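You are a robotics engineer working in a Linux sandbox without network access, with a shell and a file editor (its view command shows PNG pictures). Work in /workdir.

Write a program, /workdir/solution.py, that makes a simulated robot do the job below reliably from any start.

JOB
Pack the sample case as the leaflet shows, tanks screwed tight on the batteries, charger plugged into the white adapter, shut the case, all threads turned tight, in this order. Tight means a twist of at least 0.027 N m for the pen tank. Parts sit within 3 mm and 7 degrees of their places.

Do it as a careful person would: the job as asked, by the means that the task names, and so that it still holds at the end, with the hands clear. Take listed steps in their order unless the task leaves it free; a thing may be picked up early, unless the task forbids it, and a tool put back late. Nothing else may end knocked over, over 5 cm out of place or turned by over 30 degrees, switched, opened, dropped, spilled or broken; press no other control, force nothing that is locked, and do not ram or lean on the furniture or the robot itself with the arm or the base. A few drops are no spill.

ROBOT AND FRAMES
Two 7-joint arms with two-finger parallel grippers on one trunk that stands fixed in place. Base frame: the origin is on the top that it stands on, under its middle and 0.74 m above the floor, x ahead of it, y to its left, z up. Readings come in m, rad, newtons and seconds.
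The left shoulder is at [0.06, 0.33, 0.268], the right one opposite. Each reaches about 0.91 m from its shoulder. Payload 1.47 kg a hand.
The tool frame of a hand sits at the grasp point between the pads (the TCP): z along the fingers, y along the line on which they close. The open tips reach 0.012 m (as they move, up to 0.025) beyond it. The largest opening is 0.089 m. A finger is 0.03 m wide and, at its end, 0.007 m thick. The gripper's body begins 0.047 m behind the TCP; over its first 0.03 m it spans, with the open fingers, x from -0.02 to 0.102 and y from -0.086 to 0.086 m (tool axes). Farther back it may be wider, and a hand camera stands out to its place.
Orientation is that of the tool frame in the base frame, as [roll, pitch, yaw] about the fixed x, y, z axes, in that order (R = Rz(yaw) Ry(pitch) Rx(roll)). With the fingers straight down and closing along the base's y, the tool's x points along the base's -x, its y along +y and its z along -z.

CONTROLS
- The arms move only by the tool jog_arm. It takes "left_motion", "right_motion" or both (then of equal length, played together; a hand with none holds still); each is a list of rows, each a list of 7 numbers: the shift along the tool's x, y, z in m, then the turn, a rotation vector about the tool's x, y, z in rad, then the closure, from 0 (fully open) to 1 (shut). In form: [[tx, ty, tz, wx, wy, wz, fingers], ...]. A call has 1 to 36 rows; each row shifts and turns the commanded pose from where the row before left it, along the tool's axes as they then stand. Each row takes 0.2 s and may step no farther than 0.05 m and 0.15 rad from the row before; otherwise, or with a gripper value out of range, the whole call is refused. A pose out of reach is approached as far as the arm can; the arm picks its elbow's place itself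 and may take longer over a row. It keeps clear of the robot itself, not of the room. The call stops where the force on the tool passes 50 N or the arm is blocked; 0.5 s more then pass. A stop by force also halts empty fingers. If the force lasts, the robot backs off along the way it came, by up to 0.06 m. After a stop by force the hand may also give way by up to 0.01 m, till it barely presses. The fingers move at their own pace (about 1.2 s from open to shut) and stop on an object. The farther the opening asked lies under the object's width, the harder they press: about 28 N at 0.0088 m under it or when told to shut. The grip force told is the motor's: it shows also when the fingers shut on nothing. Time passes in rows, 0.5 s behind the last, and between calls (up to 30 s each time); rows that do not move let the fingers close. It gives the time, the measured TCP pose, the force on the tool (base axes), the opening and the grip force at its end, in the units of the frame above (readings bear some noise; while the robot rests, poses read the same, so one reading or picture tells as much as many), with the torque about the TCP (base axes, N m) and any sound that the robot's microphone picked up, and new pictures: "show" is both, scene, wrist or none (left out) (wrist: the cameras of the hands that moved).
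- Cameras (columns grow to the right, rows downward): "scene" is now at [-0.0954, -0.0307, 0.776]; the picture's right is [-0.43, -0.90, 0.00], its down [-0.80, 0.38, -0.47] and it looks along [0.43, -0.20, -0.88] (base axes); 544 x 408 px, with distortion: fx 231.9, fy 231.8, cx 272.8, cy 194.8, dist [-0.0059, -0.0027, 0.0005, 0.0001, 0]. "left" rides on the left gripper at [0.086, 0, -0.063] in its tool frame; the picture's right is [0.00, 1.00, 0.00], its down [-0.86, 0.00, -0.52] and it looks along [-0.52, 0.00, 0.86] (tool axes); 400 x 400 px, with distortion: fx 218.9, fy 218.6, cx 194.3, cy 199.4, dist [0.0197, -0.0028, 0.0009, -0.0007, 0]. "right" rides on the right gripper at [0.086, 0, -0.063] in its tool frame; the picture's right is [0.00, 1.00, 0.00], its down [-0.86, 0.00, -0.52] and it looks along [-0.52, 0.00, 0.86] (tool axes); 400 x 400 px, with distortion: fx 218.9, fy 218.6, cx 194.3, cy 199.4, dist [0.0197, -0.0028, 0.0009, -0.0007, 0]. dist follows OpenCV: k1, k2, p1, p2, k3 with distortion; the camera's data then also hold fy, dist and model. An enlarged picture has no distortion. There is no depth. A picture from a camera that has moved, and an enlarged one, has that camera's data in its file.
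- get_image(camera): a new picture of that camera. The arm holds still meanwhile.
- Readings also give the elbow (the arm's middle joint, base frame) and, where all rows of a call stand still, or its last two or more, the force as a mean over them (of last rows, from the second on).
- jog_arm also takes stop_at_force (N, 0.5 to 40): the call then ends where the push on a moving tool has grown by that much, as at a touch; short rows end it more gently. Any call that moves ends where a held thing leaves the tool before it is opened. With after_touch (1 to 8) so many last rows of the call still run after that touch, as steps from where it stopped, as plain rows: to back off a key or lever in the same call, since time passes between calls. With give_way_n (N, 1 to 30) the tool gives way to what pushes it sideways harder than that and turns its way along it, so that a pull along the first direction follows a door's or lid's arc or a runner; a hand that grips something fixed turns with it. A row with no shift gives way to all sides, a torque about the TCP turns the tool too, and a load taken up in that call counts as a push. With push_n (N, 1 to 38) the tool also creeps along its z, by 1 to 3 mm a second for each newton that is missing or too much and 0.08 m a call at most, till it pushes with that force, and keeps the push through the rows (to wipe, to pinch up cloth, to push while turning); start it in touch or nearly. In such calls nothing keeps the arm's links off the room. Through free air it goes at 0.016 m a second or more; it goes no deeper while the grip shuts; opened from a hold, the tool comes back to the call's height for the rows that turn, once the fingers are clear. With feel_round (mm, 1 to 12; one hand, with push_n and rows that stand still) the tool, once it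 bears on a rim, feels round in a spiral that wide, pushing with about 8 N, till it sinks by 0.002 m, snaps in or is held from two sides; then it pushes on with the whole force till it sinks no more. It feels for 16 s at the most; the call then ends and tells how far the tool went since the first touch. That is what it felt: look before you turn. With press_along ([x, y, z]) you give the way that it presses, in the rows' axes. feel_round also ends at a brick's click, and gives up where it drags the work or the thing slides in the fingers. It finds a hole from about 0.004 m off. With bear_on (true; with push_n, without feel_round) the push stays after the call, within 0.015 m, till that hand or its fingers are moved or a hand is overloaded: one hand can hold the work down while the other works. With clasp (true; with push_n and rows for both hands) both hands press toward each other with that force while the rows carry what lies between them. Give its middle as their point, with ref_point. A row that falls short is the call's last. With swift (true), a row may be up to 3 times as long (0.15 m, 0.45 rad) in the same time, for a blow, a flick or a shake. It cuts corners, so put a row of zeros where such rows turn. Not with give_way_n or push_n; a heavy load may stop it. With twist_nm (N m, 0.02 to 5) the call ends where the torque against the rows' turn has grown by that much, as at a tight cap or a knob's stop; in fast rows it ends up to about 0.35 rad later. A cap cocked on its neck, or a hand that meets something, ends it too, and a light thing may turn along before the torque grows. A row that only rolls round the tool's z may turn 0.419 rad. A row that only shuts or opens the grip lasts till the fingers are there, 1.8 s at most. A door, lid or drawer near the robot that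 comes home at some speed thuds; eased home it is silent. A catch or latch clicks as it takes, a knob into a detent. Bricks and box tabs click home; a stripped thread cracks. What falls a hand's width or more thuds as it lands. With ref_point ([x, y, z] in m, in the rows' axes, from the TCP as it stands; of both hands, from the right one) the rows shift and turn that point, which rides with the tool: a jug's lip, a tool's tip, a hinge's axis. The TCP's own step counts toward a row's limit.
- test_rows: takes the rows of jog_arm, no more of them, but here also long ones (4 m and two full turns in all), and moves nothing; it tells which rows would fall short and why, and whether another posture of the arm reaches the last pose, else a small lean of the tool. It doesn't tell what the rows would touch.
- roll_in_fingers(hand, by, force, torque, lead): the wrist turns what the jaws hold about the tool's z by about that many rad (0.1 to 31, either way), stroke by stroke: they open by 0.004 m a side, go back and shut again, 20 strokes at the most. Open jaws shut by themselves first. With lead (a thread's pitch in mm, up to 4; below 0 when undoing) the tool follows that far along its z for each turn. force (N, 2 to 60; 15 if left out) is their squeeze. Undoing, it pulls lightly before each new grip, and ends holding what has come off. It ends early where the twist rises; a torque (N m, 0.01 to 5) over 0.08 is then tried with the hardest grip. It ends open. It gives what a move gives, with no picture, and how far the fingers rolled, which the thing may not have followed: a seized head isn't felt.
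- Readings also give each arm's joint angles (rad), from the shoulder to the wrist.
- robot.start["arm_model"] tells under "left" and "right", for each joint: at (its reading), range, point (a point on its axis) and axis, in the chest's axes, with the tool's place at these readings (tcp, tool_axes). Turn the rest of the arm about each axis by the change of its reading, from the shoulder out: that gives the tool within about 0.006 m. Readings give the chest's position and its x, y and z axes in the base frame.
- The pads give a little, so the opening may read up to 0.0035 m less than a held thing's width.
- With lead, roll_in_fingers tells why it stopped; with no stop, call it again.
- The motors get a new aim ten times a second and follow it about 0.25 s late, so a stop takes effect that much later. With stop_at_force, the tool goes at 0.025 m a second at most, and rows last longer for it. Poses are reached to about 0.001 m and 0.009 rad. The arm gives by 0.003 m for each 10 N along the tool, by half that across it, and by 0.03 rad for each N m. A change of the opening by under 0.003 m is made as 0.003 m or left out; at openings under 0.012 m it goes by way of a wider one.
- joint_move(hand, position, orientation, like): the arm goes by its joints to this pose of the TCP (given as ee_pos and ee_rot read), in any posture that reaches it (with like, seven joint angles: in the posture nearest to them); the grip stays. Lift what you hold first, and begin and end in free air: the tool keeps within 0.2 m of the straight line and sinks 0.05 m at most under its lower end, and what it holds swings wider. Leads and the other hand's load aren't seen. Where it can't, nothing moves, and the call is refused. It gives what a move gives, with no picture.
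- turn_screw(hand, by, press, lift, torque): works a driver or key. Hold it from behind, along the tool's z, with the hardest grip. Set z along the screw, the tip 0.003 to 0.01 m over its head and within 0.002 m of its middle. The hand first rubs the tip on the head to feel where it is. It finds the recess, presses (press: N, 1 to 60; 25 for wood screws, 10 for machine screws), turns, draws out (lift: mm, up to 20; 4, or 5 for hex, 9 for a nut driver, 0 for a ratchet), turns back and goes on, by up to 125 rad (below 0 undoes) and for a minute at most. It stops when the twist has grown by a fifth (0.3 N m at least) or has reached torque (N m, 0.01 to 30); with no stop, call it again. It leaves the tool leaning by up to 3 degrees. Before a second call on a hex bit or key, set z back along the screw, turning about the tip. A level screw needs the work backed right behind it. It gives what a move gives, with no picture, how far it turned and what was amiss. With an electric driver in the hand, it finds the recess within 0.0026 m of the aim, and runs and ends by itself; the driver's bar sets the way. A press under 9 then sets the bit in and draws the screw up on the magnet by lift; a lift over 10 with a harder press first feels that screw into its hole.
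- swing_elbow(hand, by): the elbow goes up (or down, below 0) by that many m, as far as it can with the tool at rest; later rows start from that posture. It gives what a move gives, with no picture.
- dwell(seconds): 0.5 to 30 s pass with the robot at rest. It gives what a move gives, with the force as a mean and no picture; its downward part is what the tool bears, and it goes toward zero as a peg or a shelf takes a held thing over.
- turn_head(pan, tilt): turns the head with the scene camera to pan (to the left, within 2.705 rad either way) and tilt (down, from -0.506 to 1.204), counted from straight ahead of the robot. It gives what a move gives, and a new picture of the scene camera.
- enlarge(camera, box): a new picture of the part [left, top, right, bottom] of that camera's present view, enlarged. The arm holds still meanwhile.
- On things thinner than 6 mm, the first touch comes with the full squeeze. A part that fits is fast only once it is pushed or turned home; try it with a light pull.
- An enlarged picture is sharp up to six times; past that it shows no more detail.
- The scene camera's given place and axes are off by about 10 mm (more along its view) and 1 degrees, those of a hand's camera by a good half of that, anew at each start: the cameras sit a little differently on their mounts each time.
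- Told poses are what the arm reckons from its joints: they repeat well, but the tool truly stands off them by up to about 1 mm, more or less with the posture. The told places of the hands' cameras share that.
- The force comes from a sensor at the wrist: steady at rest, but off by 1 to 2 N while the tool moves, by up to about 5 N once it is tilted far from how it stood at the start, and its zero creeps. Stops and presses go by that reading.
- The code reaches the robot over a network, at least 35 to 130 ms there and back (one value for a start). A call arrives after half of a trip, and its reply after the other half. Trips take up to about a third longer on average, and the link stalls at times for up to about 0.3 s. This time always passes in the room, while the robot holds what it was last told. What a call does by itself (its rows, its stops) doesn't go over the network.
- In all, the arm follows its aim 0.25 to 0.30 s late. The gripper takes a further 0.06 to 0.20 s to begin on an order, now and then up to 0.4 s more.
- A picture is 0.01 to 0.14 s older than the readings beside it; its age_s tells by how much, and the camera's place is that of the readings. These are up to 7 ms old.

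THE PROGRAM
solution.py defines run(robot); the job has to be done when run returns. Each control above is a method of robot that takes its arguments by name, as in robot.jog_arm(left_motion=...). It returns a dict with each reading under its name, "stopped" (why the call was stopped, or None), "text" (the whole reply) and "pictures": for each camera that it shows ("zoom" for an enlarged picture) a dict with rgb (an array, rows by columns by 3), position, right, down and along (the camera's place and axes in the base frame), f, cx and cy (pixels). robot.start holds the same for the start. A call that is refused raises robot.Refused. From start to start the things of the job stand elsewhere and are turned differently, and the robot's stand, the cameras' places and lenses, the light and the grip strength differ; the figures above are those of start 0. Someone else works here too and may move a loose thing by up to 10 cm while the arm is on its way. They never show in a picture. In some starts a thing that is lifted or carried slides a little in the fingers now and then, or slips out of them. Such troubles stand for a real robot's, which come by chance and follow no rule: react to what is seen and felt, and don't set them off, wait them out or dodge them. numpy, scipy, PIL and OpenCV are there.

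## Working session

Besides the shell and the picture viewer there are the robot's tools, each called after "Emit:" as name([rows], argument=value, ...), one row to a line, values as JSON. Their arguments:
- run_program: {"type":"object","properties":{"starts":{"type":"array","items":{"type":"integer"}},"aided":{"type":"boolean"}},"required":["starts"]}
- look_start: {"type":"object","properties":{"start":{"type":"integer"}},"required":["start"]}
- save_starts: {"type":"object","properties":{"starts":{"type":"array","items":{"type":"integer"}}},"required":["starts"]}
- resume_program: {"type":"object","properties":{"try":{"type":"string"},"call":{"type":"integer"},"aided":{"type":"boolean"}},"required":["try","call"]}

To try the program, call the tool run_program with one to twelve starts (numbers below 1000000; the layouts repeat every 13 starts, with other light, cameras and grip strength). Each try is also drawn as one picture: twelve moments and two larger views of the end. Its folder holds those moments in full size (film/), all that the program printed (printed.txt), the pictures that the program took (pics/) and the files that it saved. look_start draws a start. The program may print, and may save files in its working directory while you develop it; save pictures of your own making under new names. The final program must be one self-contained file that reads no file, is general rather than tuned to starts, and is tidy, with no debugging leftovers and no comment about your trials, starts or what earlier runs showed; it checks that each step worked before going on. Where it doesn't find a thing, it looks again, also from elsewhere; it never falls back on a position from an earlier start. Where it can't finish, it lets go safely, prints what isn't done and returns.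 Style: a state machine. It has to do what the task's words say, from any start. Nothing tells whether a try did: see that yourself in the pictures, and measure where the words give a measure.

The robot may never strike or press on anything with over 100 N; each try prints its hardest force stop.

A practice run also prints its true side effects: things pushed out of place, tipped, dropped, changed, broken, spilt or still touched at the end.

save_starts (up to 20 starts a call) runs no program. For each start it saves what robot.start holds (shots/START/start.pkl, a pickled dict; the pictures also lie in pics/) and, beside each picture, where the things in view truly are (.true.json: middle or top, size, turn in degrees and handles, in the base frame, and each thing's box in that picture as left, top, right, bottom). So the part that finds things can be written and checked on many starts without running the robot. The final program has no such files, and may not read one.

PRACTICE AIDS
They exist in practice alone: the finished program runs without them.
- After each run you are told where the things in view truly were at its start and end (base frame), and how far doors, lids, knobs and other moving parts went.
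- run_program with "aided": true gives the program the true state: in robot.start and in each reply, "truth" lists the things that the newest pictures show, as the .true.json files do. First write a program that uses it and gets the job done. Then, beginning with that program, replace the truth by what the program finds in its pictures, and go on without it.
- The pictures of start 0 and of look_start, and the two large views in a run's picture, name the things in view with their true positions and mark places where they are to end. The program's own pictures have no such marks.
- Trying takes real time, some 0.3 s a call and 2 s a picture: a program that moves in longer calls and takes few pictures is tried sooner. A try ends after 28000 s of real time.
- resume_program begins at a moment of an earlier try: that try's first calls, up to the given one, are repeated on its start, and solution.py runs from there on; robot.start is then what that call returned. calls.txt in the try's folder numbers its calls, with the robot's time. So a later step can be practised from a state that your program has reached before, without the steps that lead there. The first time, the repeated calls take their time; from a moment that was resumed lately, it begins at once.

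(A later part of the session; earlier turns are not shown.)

```bash
cd /workdir; ls runs | tail -20; for s in 65 66 67 68 69 70; do echo "== $s"; grep -E "DROP|GIVE UP|RESULT|TROUBLE|pinpoint|detour|strain" runs/038_start$s/log.txt | cut -c1-220 | head -60; done
```

```text
034_start60
035_start42
036_start52
036_start53
036_start54
036_start55
036_start56
036_start57
037_start58
037_start59
037_start61
037_start62
037_start63
037_start64
038_start65
038_start66
038_start67
038_start68
038_start69
038_start70
== 65
DROPS {'tank 1': 0.042874790398769624, 'white adapter': 0.4962772638244841, 'green bottle': 0.5232710314349376, 'tin': 0.7435904901756474, 'coil 3': 0.10957161193788378}
DROP tank 1  left [0.37 0.17 0.09] in case [-0.03  0.4   0.07]
  TROUBLE the tank 1 slipped out of the left hand [call 90]
    v18 pinpoint [0.82 0.82 0.81 0.81] 0.82 [388.53 203.7    6.6 ] [0.43 0.9  0.02]
    v28 strain -4.0 -0.42 2.9
    v28 strain -4.0 -2.23 2.97
    v28 strain -4.0 -4.64 2.67
    v28 strain 2.4 -3.42 1.18
    v28 strain 2.4 2.5 0.96
    v28 strain 0.0 2.5 0.96
    v28 strain 0.0 1.29 1.24
    v46 strain -4.0 -0.65 2.33
    v46 strain -4.0 -3.12 2.02
    v46 strain -4.0 -3.49 2.04
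    v46 strain 2.4 -4.23 1.66
    v46 strain 2.4 2.04 1.58
    v46 strain 0.0 2.04 1.58
    v46 strain 0.0 1.53 1.71
    v55 detour right 0.03 [0.16 0.18 0.01] [-1.  0.  0.]
DROP white adapter  left [0.17 0.18 0.07] in case [-0.22  0.35  0.04]
  TROUBLE the white adapter slipped out of the left hand [call 359]
    v61 pinpoint [0.99 0.99 0.93 0.9 ] 0.99 [169.59 181.22  12.86] [ 1.   -0.   -0.01]
    v61 detour right 0.03 [0.19 0.19 0.01] [-1.  0.  0.]
  TROUBLE the plug does not find the socket [call 475]
  TROUBLE the plug does not find the socket [call 532]
  TROUBLE the plug does not find the socket [call 601]
  TROUBLE the plug does not find the socket [call 654]
  TROUBLE the plug does not find the socket [call 724]
  TROUBLE the plug does not find the socket [call 791]
GIVE UP charger
DROP green bottle joined right [ 0.16 -0.52  0.07] in case [-0.05 -0.32  0.05]
  TROUBLE the green bottle slipped out of the right hand [call 906]
    v107 pinpoint [0.91 0.91 0.91 0.9 ] 0.91 [ 208.74 -542.38   13.78] [-0.11  0.99 -0.  ]
DROP tin joined left [0.32 0.04 0.07] in case [-0.04  0.26  0.04]
  TROUBLE the tin slipped out of the left hand [call 991]
    v121 pinpoint [0.86 0.85 0.85 0.85] 0.86 [325.5   37.74  12.03] [-0.1   0.03 -0.99]
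    v121 detour right 0.03 [0.33 0.19 0.02] [-1.  0. -0.]
  TROUBLE the tin is not where it was [call 1031]
    v129 pinpoint [0.9  0.82 0.82 0.82] 0.9 [356.14 198.04  10.8 ] [-0.06 -0.02  1.  ]
DROP coil 3 joined left [0.25 0.05 0.08] in case [-0.11  0.25  0.05]
  TROUBLE the coil 3 slipped out of the left hand [call 1162]
    v150 pinpoint [0.65 0.6  0.49 0.47] 0.65 [305.38 106.67  11.64] [-0.8  -0.6  -0.07]
    v150 detour left 0.01 [ 0.29  0.19 -0.  ] [-0.  0.  1.]
  TROUBLE the left hand met something on its way to the table [call 1209]
  TROUBLE the left hand met something on its way to the coil 3 [call 1226]
    v156 pinpoint [0.74 0.72 0.32 0.31] 0.74 [290.07 185.47   9.81] [-0.01  0.    1.  ]
  TROUBLE the left hand met something on its way to the coil 3 [call 1242]
    v159 pinpoint [0.74 0.73 0.73 0.32] 0.74 [290.45 185.19  10.5 ] [-0.02  0.02  1.  ]
  TROUBLE the left hand met something on its way to the coil 3 [call 1259]
    v162 pinpoint [0.75 0.74 0.41 0.29] 0.75 [290.22 185.35  10.4 ] [-0.02  0.    1.  ]
  TROUBLE the left hand met something on its way to the coil 3 [call 1276]
    v165 pinpoint [0.74 0.74 0.25 0.21] 0.74 [290.33 185.19  10.47] [-0.02  0.    1.  ]
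RESULT ['charger'] True
== 66
DROPS {'purple battery': 0.10948692247719971, 'white adapter': 0.7623462103181048, 'yellow bottle': 0.7535337548032427, 'coil 1': 0.5395260545433115, 'coil 3': 0.8659400007887689}
    v21 strain -4.0 -0.37 1.62
    v21 strain -4.0 -2.93 1.3
    v21 strain -4.0 -3.38 1.24
    v21 strain 2.4 -3.88 1.32
    v21 strain 2.4 1.09 1.65
    v21 strain 2.4 3.31 1.52
    v21 strain 2.4 3.42 1.58
    v21 strain 2.4 2.16 1.65
    v21 strain 0.0 2.16 1.65
    v21 strain 0.0 0.99 1.64
DROP purple battery  right [ 0.4  -0.16  0.07] in case [0.13 0.12 0.05]
  TROUBLE the purple battery slipped out of the right hand [call 193]
    v35 pinpoint [0.7  0.7  0.68 0.68] 0.7 [ 393.62 -121.35    7.62] [-0.14  0.99 -0.  ]
    v41 strain -4.0 -0.22 1.56
    v41 strain -4.0 -3.01 1.81
    v41 strain -4.0 -3.06 1.81
    v41 strain -4.0 -4.36 1.64
    v41 strain 2.4 -3.56 1.19
    v41 strain 2.4 -0.42 1.04
    v41 strain 2.4 2.19 1.6
    v41 strain 0.0 2.19 1.6
    v41 strain 0.0 2.07 1.18
DROP white adapter  left [0.29 0.1  0.07] in case [0.04 0.39 0.04]
  TROUBLE the white adapter slipped out of the left hand [call 327]
    v54 pinpoint [1.   0.99 0.99 0.94] 0.94 [283.9   88.56  24.62] [ 0.    0.01 -1.  ]
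  TROUBLE the tin is not where it was [call 527]
    v87 pinpoint [0.86 0.86 0.85 0.85] 0.85 [248.98 137.05  15.35] [-0.02 -0.01  1.  ]
DROP coil 1 joined right [0.24 0.04 0.08] in case [-0.01  0.33  0.05]
  TROUBLE the coil 1 slipped out of the right hand [call 578]
    v98 pinpoint [0.81 0.8  0.3  0.29] 0.81 [243.01  41.22  14.04] [-0.01  0.    1.  ]
  TROUBLE the coil 1 is not where it was [call 613]
    v104 pinpoint [0.84 0.84 0.43 0.37] 0.84 [169.57  22.91  14.84] [-0.02  0.01  1.  ]
DROP coil 3 joined left [ 0.21 -0.1   0.1 ] in case [-0.05  0.19  0.07]
  TROUBLE the coil 3 slipped out of the left hand [call 714]
    v125 pinpoint [0.13 0.11 0.1  0.08] 0.13 [ 191.29 -348.73   28.77] [-0.89 -0.03  0.46]
  TROUBLE the coil 3 is not made out where it seemed to be [call 793]
    v135 pinpoint [0.61 0.6  0.51 0.21] 0.61 [  80.44 -173.38    6.48] [ 0.87  0.49 -0.05]
  TROUBLE no grip suits the coil 3 [call 870]
  TROUBLE no grip suits the coil 3 [call 870]
  TROUBLE no grip suits the coil 3 [call 870]
  TROUBLE no grip suits the coil 3 [call 870]
  TROUBLE no grip suits the coil 3 [call 870]
GIVE UP coil 3
RESULT ['coil 3'] True
== 67
DROPS {'tank 1': 0.9120048843946903, 'car adapter': 0.05143411399597886, 'red bottle': 0.7061187093946111, 'tin': 0.03811371085588533, 'coil 3': 0.14993139849526027}
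DROP tank 1  right [0.34 0.02 0.11] in case [-0.08  0.24  0.09]
  TROUBLE the tank 1 slipped out of the right hand [call 71]
    v15 pinpoint [0.82 0.8  0.79 0.49] 0.82 [329.26  24.3   11.11] [ 0.99 -0.15 -0.  ]
    v15 detour right 0.01 [0.4  0.   0.01] [0. 1. 0.]
    v27 strain -4.0 0.1 1.36
    v27 strain -4.0 -3.26 1.27
    v27 strain 2.4 -2.83 0.99
    v27 strain 2.4 0.93 0.93
    v27 strain 2.4 2.96 0.94
    v27 strain 0.0 2.96 0.94
    v27 strain 0.0 1.8 1.41
    v41 strain -4.0 -0.25 2.02
    v41 strain -4.0 -2.51 1.85
    v41 strain -4.0 -3.03 1.98
    v41 strain -4.0 -4.08 2.07
    v41 strain 2.4 -3.61 1.83
    v41 strain 2.4 0.49 1.81
    v41 strain 2.4 2.31 1.85
    v41 strain 0.0 2.31 1.85
    v41 strain 0.0 1.21 1.84
DROP car adapter joined right [0.26 0.06 0.09] in case [-0.17  0.24  0.07]
  TROUBLE the car adapter slipped out of the right hand [call 312]
    v49 pinpoint [0.84 0.82 0.53 0.22] 0.84 [194.09  48.62  15.7 ] [ 0.99  0.15 -0.08]
  TROUBLE the left hand met something on its way to the car adapter [call 345]
    v52 pinpoint [0.82 0.81 0.51 0.2 ] 0.82 [194.22  48.51  16.02] [ 0.99  0.16 -0.06]
  TROUBLE the left hand met something on its way to the car adapter [call 372]
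    v55 pinpoint [0.82 0.81 0.52 0.51] 0.82 [194.35  48.29  16.54] [ 0.99  0.16 -0.06]
    v55 detour left 0.02 [0.31 0.24 0.01] [-1.  0.  0.]
DROP red bottle joined right [ 0.3  -0.52  0.07] in case [ 0.17 -0.24  0.04]
  TROUBLE the red bottle slipped out of the right hand [call 525]
    v76 pinpoint [0.82 0.82 0.81 0.81] 0.82 [ 345.69 -482.13   13.57] [-0.89 -0.45  0.  ]
DROP tin joined right [0.33 0.03 0.09] in case [-0.1   0.25  0.06]
  TROUBLE the tin slipped out of the right hand [call 680]
    v100 pinpoint [0.81 0.8  0.8  0.79] 0.81 [313.53 130.67  14.32] [ 0.02 -0.02  1.  ]
DROP coil 3 joined right [ 0.36 -0.18  0.08] in case [0.05 0.08 0.06]
  TROUBLE the coil 3 slipped out of the right hand [call 789]
    v121 pinpoint [0.62 0.62 0.62 0.52] 0.62 [ 426.99 -255.6     7.32] [ 0.66  0.75 -0.06]
    v121 detour right 0.01 [ 0.42 -0.25 -0.  ] [-0.  0.  1.]
RESULT [] True
== 68
DROPS {'tank 2': 0.8363867146116525, 'charger': 0.4501234884906612, 'red bottle': 0.6509828960204843, 'coil 1': 0.8687757923548082, 'coil 2': 0.8756941561868347}
    v25 strain -4.0 -0.73 1.7
    v25 strain -4.0 -3.0 1.59
    v25 strain -4.0 -4.06 1.57
    v25 strain 2.4 -3.58 1.11
    v25 strain 2.4 1.14 1.57
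    v25 strain 2.4 2.73 1.49
    v25 strain 0.0 2.73 1.49
    v25 strain 0.0 1.47 1.47
DROP tank 2  left [0.38 0.19 0.1 ] in case [0.06 0.44 0.07]
  TROUBLE the tank 2 slipped out of the left hand [call 191]
    v36 pinpoint [0.83 0.82 0.82 0.81] 0.83 [363.71 214.89   6.85] [0.39 0.92 0.01]
    v46 strain -4.0 -0.36 1.31
    v46 strain -4.0 -2.58 1.34
    v46 strain -4.0 -4.58 1.48
    v46 strain 2.4 -3.58 1.26
    v46 strain 2.4 1.37 1.07
    v46 strain 2.4 2.29 1.07
    v46 strain 0.0 2.29 1.07
    v46 strain 0.0 1.57 1.34
DROP charger  left [0.28 0.07 0.06] in case [-0.03  0.31  0.04]
  TROUBLE the charger slipped out of the left hand [call 372]
    v63 pinpoint [0.7  0.7  0.68 0.58] 0.7 [250.31  94.48  10.75] [ 0.2  -0.98  0.03]
    v63 detour right 0.04 [0.32 0.2  0.01] [ 1. -0.  0.]
  TROUBLE the charger slipped out of the right hand [call 415]
    v67 pinpoint [0.7  0.7  0.7  0.37] 0.7 [299.67 221.74   9.8 ] [ 0.28 -0.96  0.  ]
    v67 detour right 0.04 [0.29 0.23 0.01] [ 0.  1. -0.]
DROP red bottle joined right [ 0.2  -0.51  0.07] in case [-0.05 -0.27  0.05]
  TROUBLE the red bottle slipped out of the right hand [call 531]
    v81 pinpoint [0.86 0.85 0.85 0.84] 0.86 [ 180.29 -528.25   12.83] [-0.81  0.58  0.03]
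    v81 detour right 0.02 [ 0.33 -0.45  0.01] [-0.71  0.71  0.  ]
  TROUBLE the right hand met something on its way to the red bottle [call 554]
    v84 pinpoint [0.84 0.83 0.83 0.48] 0.84 [ 180.4  -528.26   12.64] [-0.81  0.58  0.03]
    v84 detour right 0.02 [ 0.33 -0.45  0.01] [-0.71  0.71  0.  ]
  TROUBLE the right hand met something on its way to the red bottle [call 572]
    v87 pinpoint [0.83 0.83 0.83 0.39] 0.83 [ 180.29 -529.55   12.38] [-0.82  0.58  0.03]
    v87 detour right 0.02 [ 0.33 -0.45  0.01] [-0.71  0.71  0.  ]
  TROUBLE the right hand met something on its way to the red bottle [call 592]
    v90 pinpoint [0.85 0.85 0.85 0.49] 0.85 [ 180.59 -529.35   12.98] [-0.82  0.58  0.02]
    v90 detour right 0.02 [ 0.33 -0.45  0.01] [-0.71  0.71  0.  ]
  TROUBLE the right hand met something on its way to the red bottle [call 610]
    v93 pinpoint [0.85 0.84 0.84 0.49] 0.85 [ 180.76 -529.27   12.85] [-0.82  0.58  0.02]
    v93 detour right 0.02 [ 0.33 -0.45  0.01] [-0.71  0.71  0.  ]
  TROUBLE the right hand met something on its way to the red bottle [call 628]
    v96 pinpoint [0.84 0.84 0.83 0.83] 0.84 [ 180.6  -529.25   12.49] [-0.81  0.58  0.03]
    v96 detour right 0.02 [ 0.33 -0.45  0.01] [-0.71  0.71  0.  ]
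  TROUBLE the right hand met something on its way to the red bottle [call 646]
GIVE UP red bottle
  TROUBLE the right hand met something on its way to the brown bottle [call 751]
    v114 pinpoint [0.79 0.78 0.78 0.45] 0.79 [ 161.55 -549.68   19.22] [-0.87  0.49  0.02]
  TROUBLE the brown bottle does not go into its pocket [call 813]
DROP coil 1 joined right [ 0.34 -0.08  0.08] in case [0.04 0.17 0.05]
  TROUBLE the coil 1 slipped out of the right hand [call 882]
    v131 pinpoint [0.63 0.62 0.59 0.59] 0.63 [332.78 -21.03  11.88] [-0.14  0.99  0.04]
    v131 detour left 0.01 [ 0.41 -0.03  0.01] [0.71 0.71 0.  ]
  TROUBLE the coil 1 slipped out of the left hand [call 911]
    v136 pinpoint [0.68 0.67 0.64 0.62] 0.68 [331.82 -24.21  12.26] [-0.18  0.98  0.09]
    v136 detour right 0.01 [ 0.42 -0.02 -0.  ] [-0.  0.  1.]
  TROUBLE the coil 1 is not where it was [call 963]
  TROUBLE no camera gets to the place [call 1037]
== 69
DROPS {'white battery': 0.9501855758649833, 'charger': 0.6865796962631203, 'green bottle': 0.8390318425943823, 'tin': 0.43023161185219616, 'coil 3': 0.6696889265978462}
  TROUBLE the left camera does not make out its fingers [call 13]
  TROUBLE the left camera does not make out its fingers [call 16]
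  TROUBLE the left camera does not make out its fingers [call 19]
  TROUBLE the left camera does not make out its fingers [call 22]
  TROUBLE the left camera does not make out its fingers [call 25]
  TROUBLE the left camera does not make out its fingers [call 31]
    v29 strain -4.0 -0.48 1.58
    v29 strain -4.0 -2.99 1.76
    v29 strain -4.0 -3.81 1.77
    v29 strain 2.4 -5.08 1.43
    v29 strain 2.4 1.81 1.81
    v29 strain 0.0 1.81 1.81
    v29 strain 0.0 1.74 1.77
DROP white battery joined right [ 0.32 -0.25  0.08] in case [ 0.07 -0.03  0.05]
  TROUBLE the white battery slipped out of the right hand [call 163]
    v32 pinpoint [0.74 0.74 0.21 0.17] 0.74 [ 320.57 -250.24   28.31] [-0.1   0.99  0.04]
    v47 strain -4.0 -0.28 2.22
    v47 strain -4.0 -3.13 1.84
    v47 strain -4.0 -3.21 1.84
    v47 strain 2.4 -4.37 1.61
    v47 strain 2.4 2.52 1.85
    v47 strain 0.0 2.52 1.85
    v47 strain 0.0 1.56 1.73
DROP charger  left [0.23 0.03 0.07] in case [-0.    0.26  0.04]
  TROUBLE the charger slipped out of the left hand [call 354]
    v62 pinpoint [0.8  0.79 0.78 0.75] 0.8 [271.36  36.5   20.32] [-0.17 -0.87  0.46]
    v62 detour left 0.02 [0.39 0.02 0.01] [-0. -1.  0.]
  TROUBLE the plug does not find the socket [call 455]
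DROP tin joined left [0.28 0.03 0.07] in case [0.05 0.26 0.04]
  TROUBLE the tin slipped out of the left hand [call 666]
  TROUBLE not found: tin [call 731]
  TROUBLE not found: tin [call 797]
  TROUBLE not found: tin [call 863]
  TROUBLE not found: tin [call 929]
  TROUBLE not found: tin [call 995]
  TROUBLE not found: tin [call 1061]
GIVE UP tin
DROP coil 3 joined right [0.25 0.1  0.08] in case [0.03 0.33 0.06]
  TROUBLE the coil 3 slipped out of the right hand [call 1165]
    v166 pinpoint [0.75 0.75 0.55 0.32] 0.75 [250.37  98.14  14.87] [-0.02  0.04  1.  ]
RESULT ['tin'] True
== 70
DROPS {'purple battery': 0.3753121563139341, 'car adapter': 0.3609977391047814, 'red bottle': 0.3763816626441501, 'coil 1': 0.702300597374271, 'coil 3': 0.49798666762350563}
  TROUBLE the left camera does not make out its fingers [call 11]
  TROUBLE the left camera does not make out its fingers [call 14]
  TROUBLE the left camera does not make out its fingers [call 17]
    v24 strain -4.0 -0.12 2.0
    v24 strain -4.0 -2.71 2.13
    v24 strain -4.0 -3.48 2.13
    v24 strain 2.4 -4.18 1.77
    v24 strain 2.4 0.81 1.88
    v24 strain 2.4 2.9 1.81
    v24 strain 0.0 2.9 1.81
    v24 strain 0.0 1.3 1.83
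DROP purple battery  right [ 0.4  -0.29  0.1 ] in case [ 0.14 -0.01  0.07]
  TROUBLE the purple battery slipped out of the right hand [call 198]
    v38 pinpoint [0.8  0.79 0.79 0.79] 0.8 [ 445.8  -231.72    7.19] [-0.19  0.98  0.  ]
    v44 strain -4.0 -0.69 1.82
    v44 strain -4.0 -2.66 2.25
    v44 strain -4.0 -3.19 2.14
    v44 strain -4.0 -4.07 2.17
    v44 strain 2.4 -4.51 1.95
    v44 strain 2.4 1.36 1.75
    v44 strain 2.4 2.51 1.67
    v44 strain 0.0 2.51 1.67
    v44 strain 0.0 1.14 1.69
DROP car adapter joined right [0.22 0.01 0.08] in case [-0.03  0.29  0.05]
  TROUBLE the car adapter slipped out of the right hand [call 297]
    v52 pinpoint [0.82 0.81 0.81 0.81] 0.82 [219.31   3.03  28.99] [-0.14 -0.99  0.02]
  TROUBLE the plug does not find the socket [call 428]
DROP red bottle joined right [ 0.23 -0.28  0.08] in case [-0.04  0.    0.05]
  TROUBLE the red bottle slipped out of the right hand [call 489]
    v76 pinpoint [0.91 0.91 0.55 0.45] 0.91 [ 244.67 -267.38   31.98] [-0.95 -0.13 -0.29]
DROP coil 3 joined left [ 0.26 -0.09  0.1 ] in case [0.   0.19 0.07]
  TROUBLE the coil 3 slipped out of the left hand [call 725]
    v122 pinpoint [0.69 0.65 0.64 0.52] 0.69 [ 226.34 -124.89    8.09] [-0.74 -0.67 -0.06]
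    v122 detour left 0.01 [ 0.28 -0.13  0.01] [0.71 0.71 0.  ]
    v124 detour left 0.01 [ 0.29 -0.12 -0.  ] [-0.  0.  1.]
RESULT [] True
```

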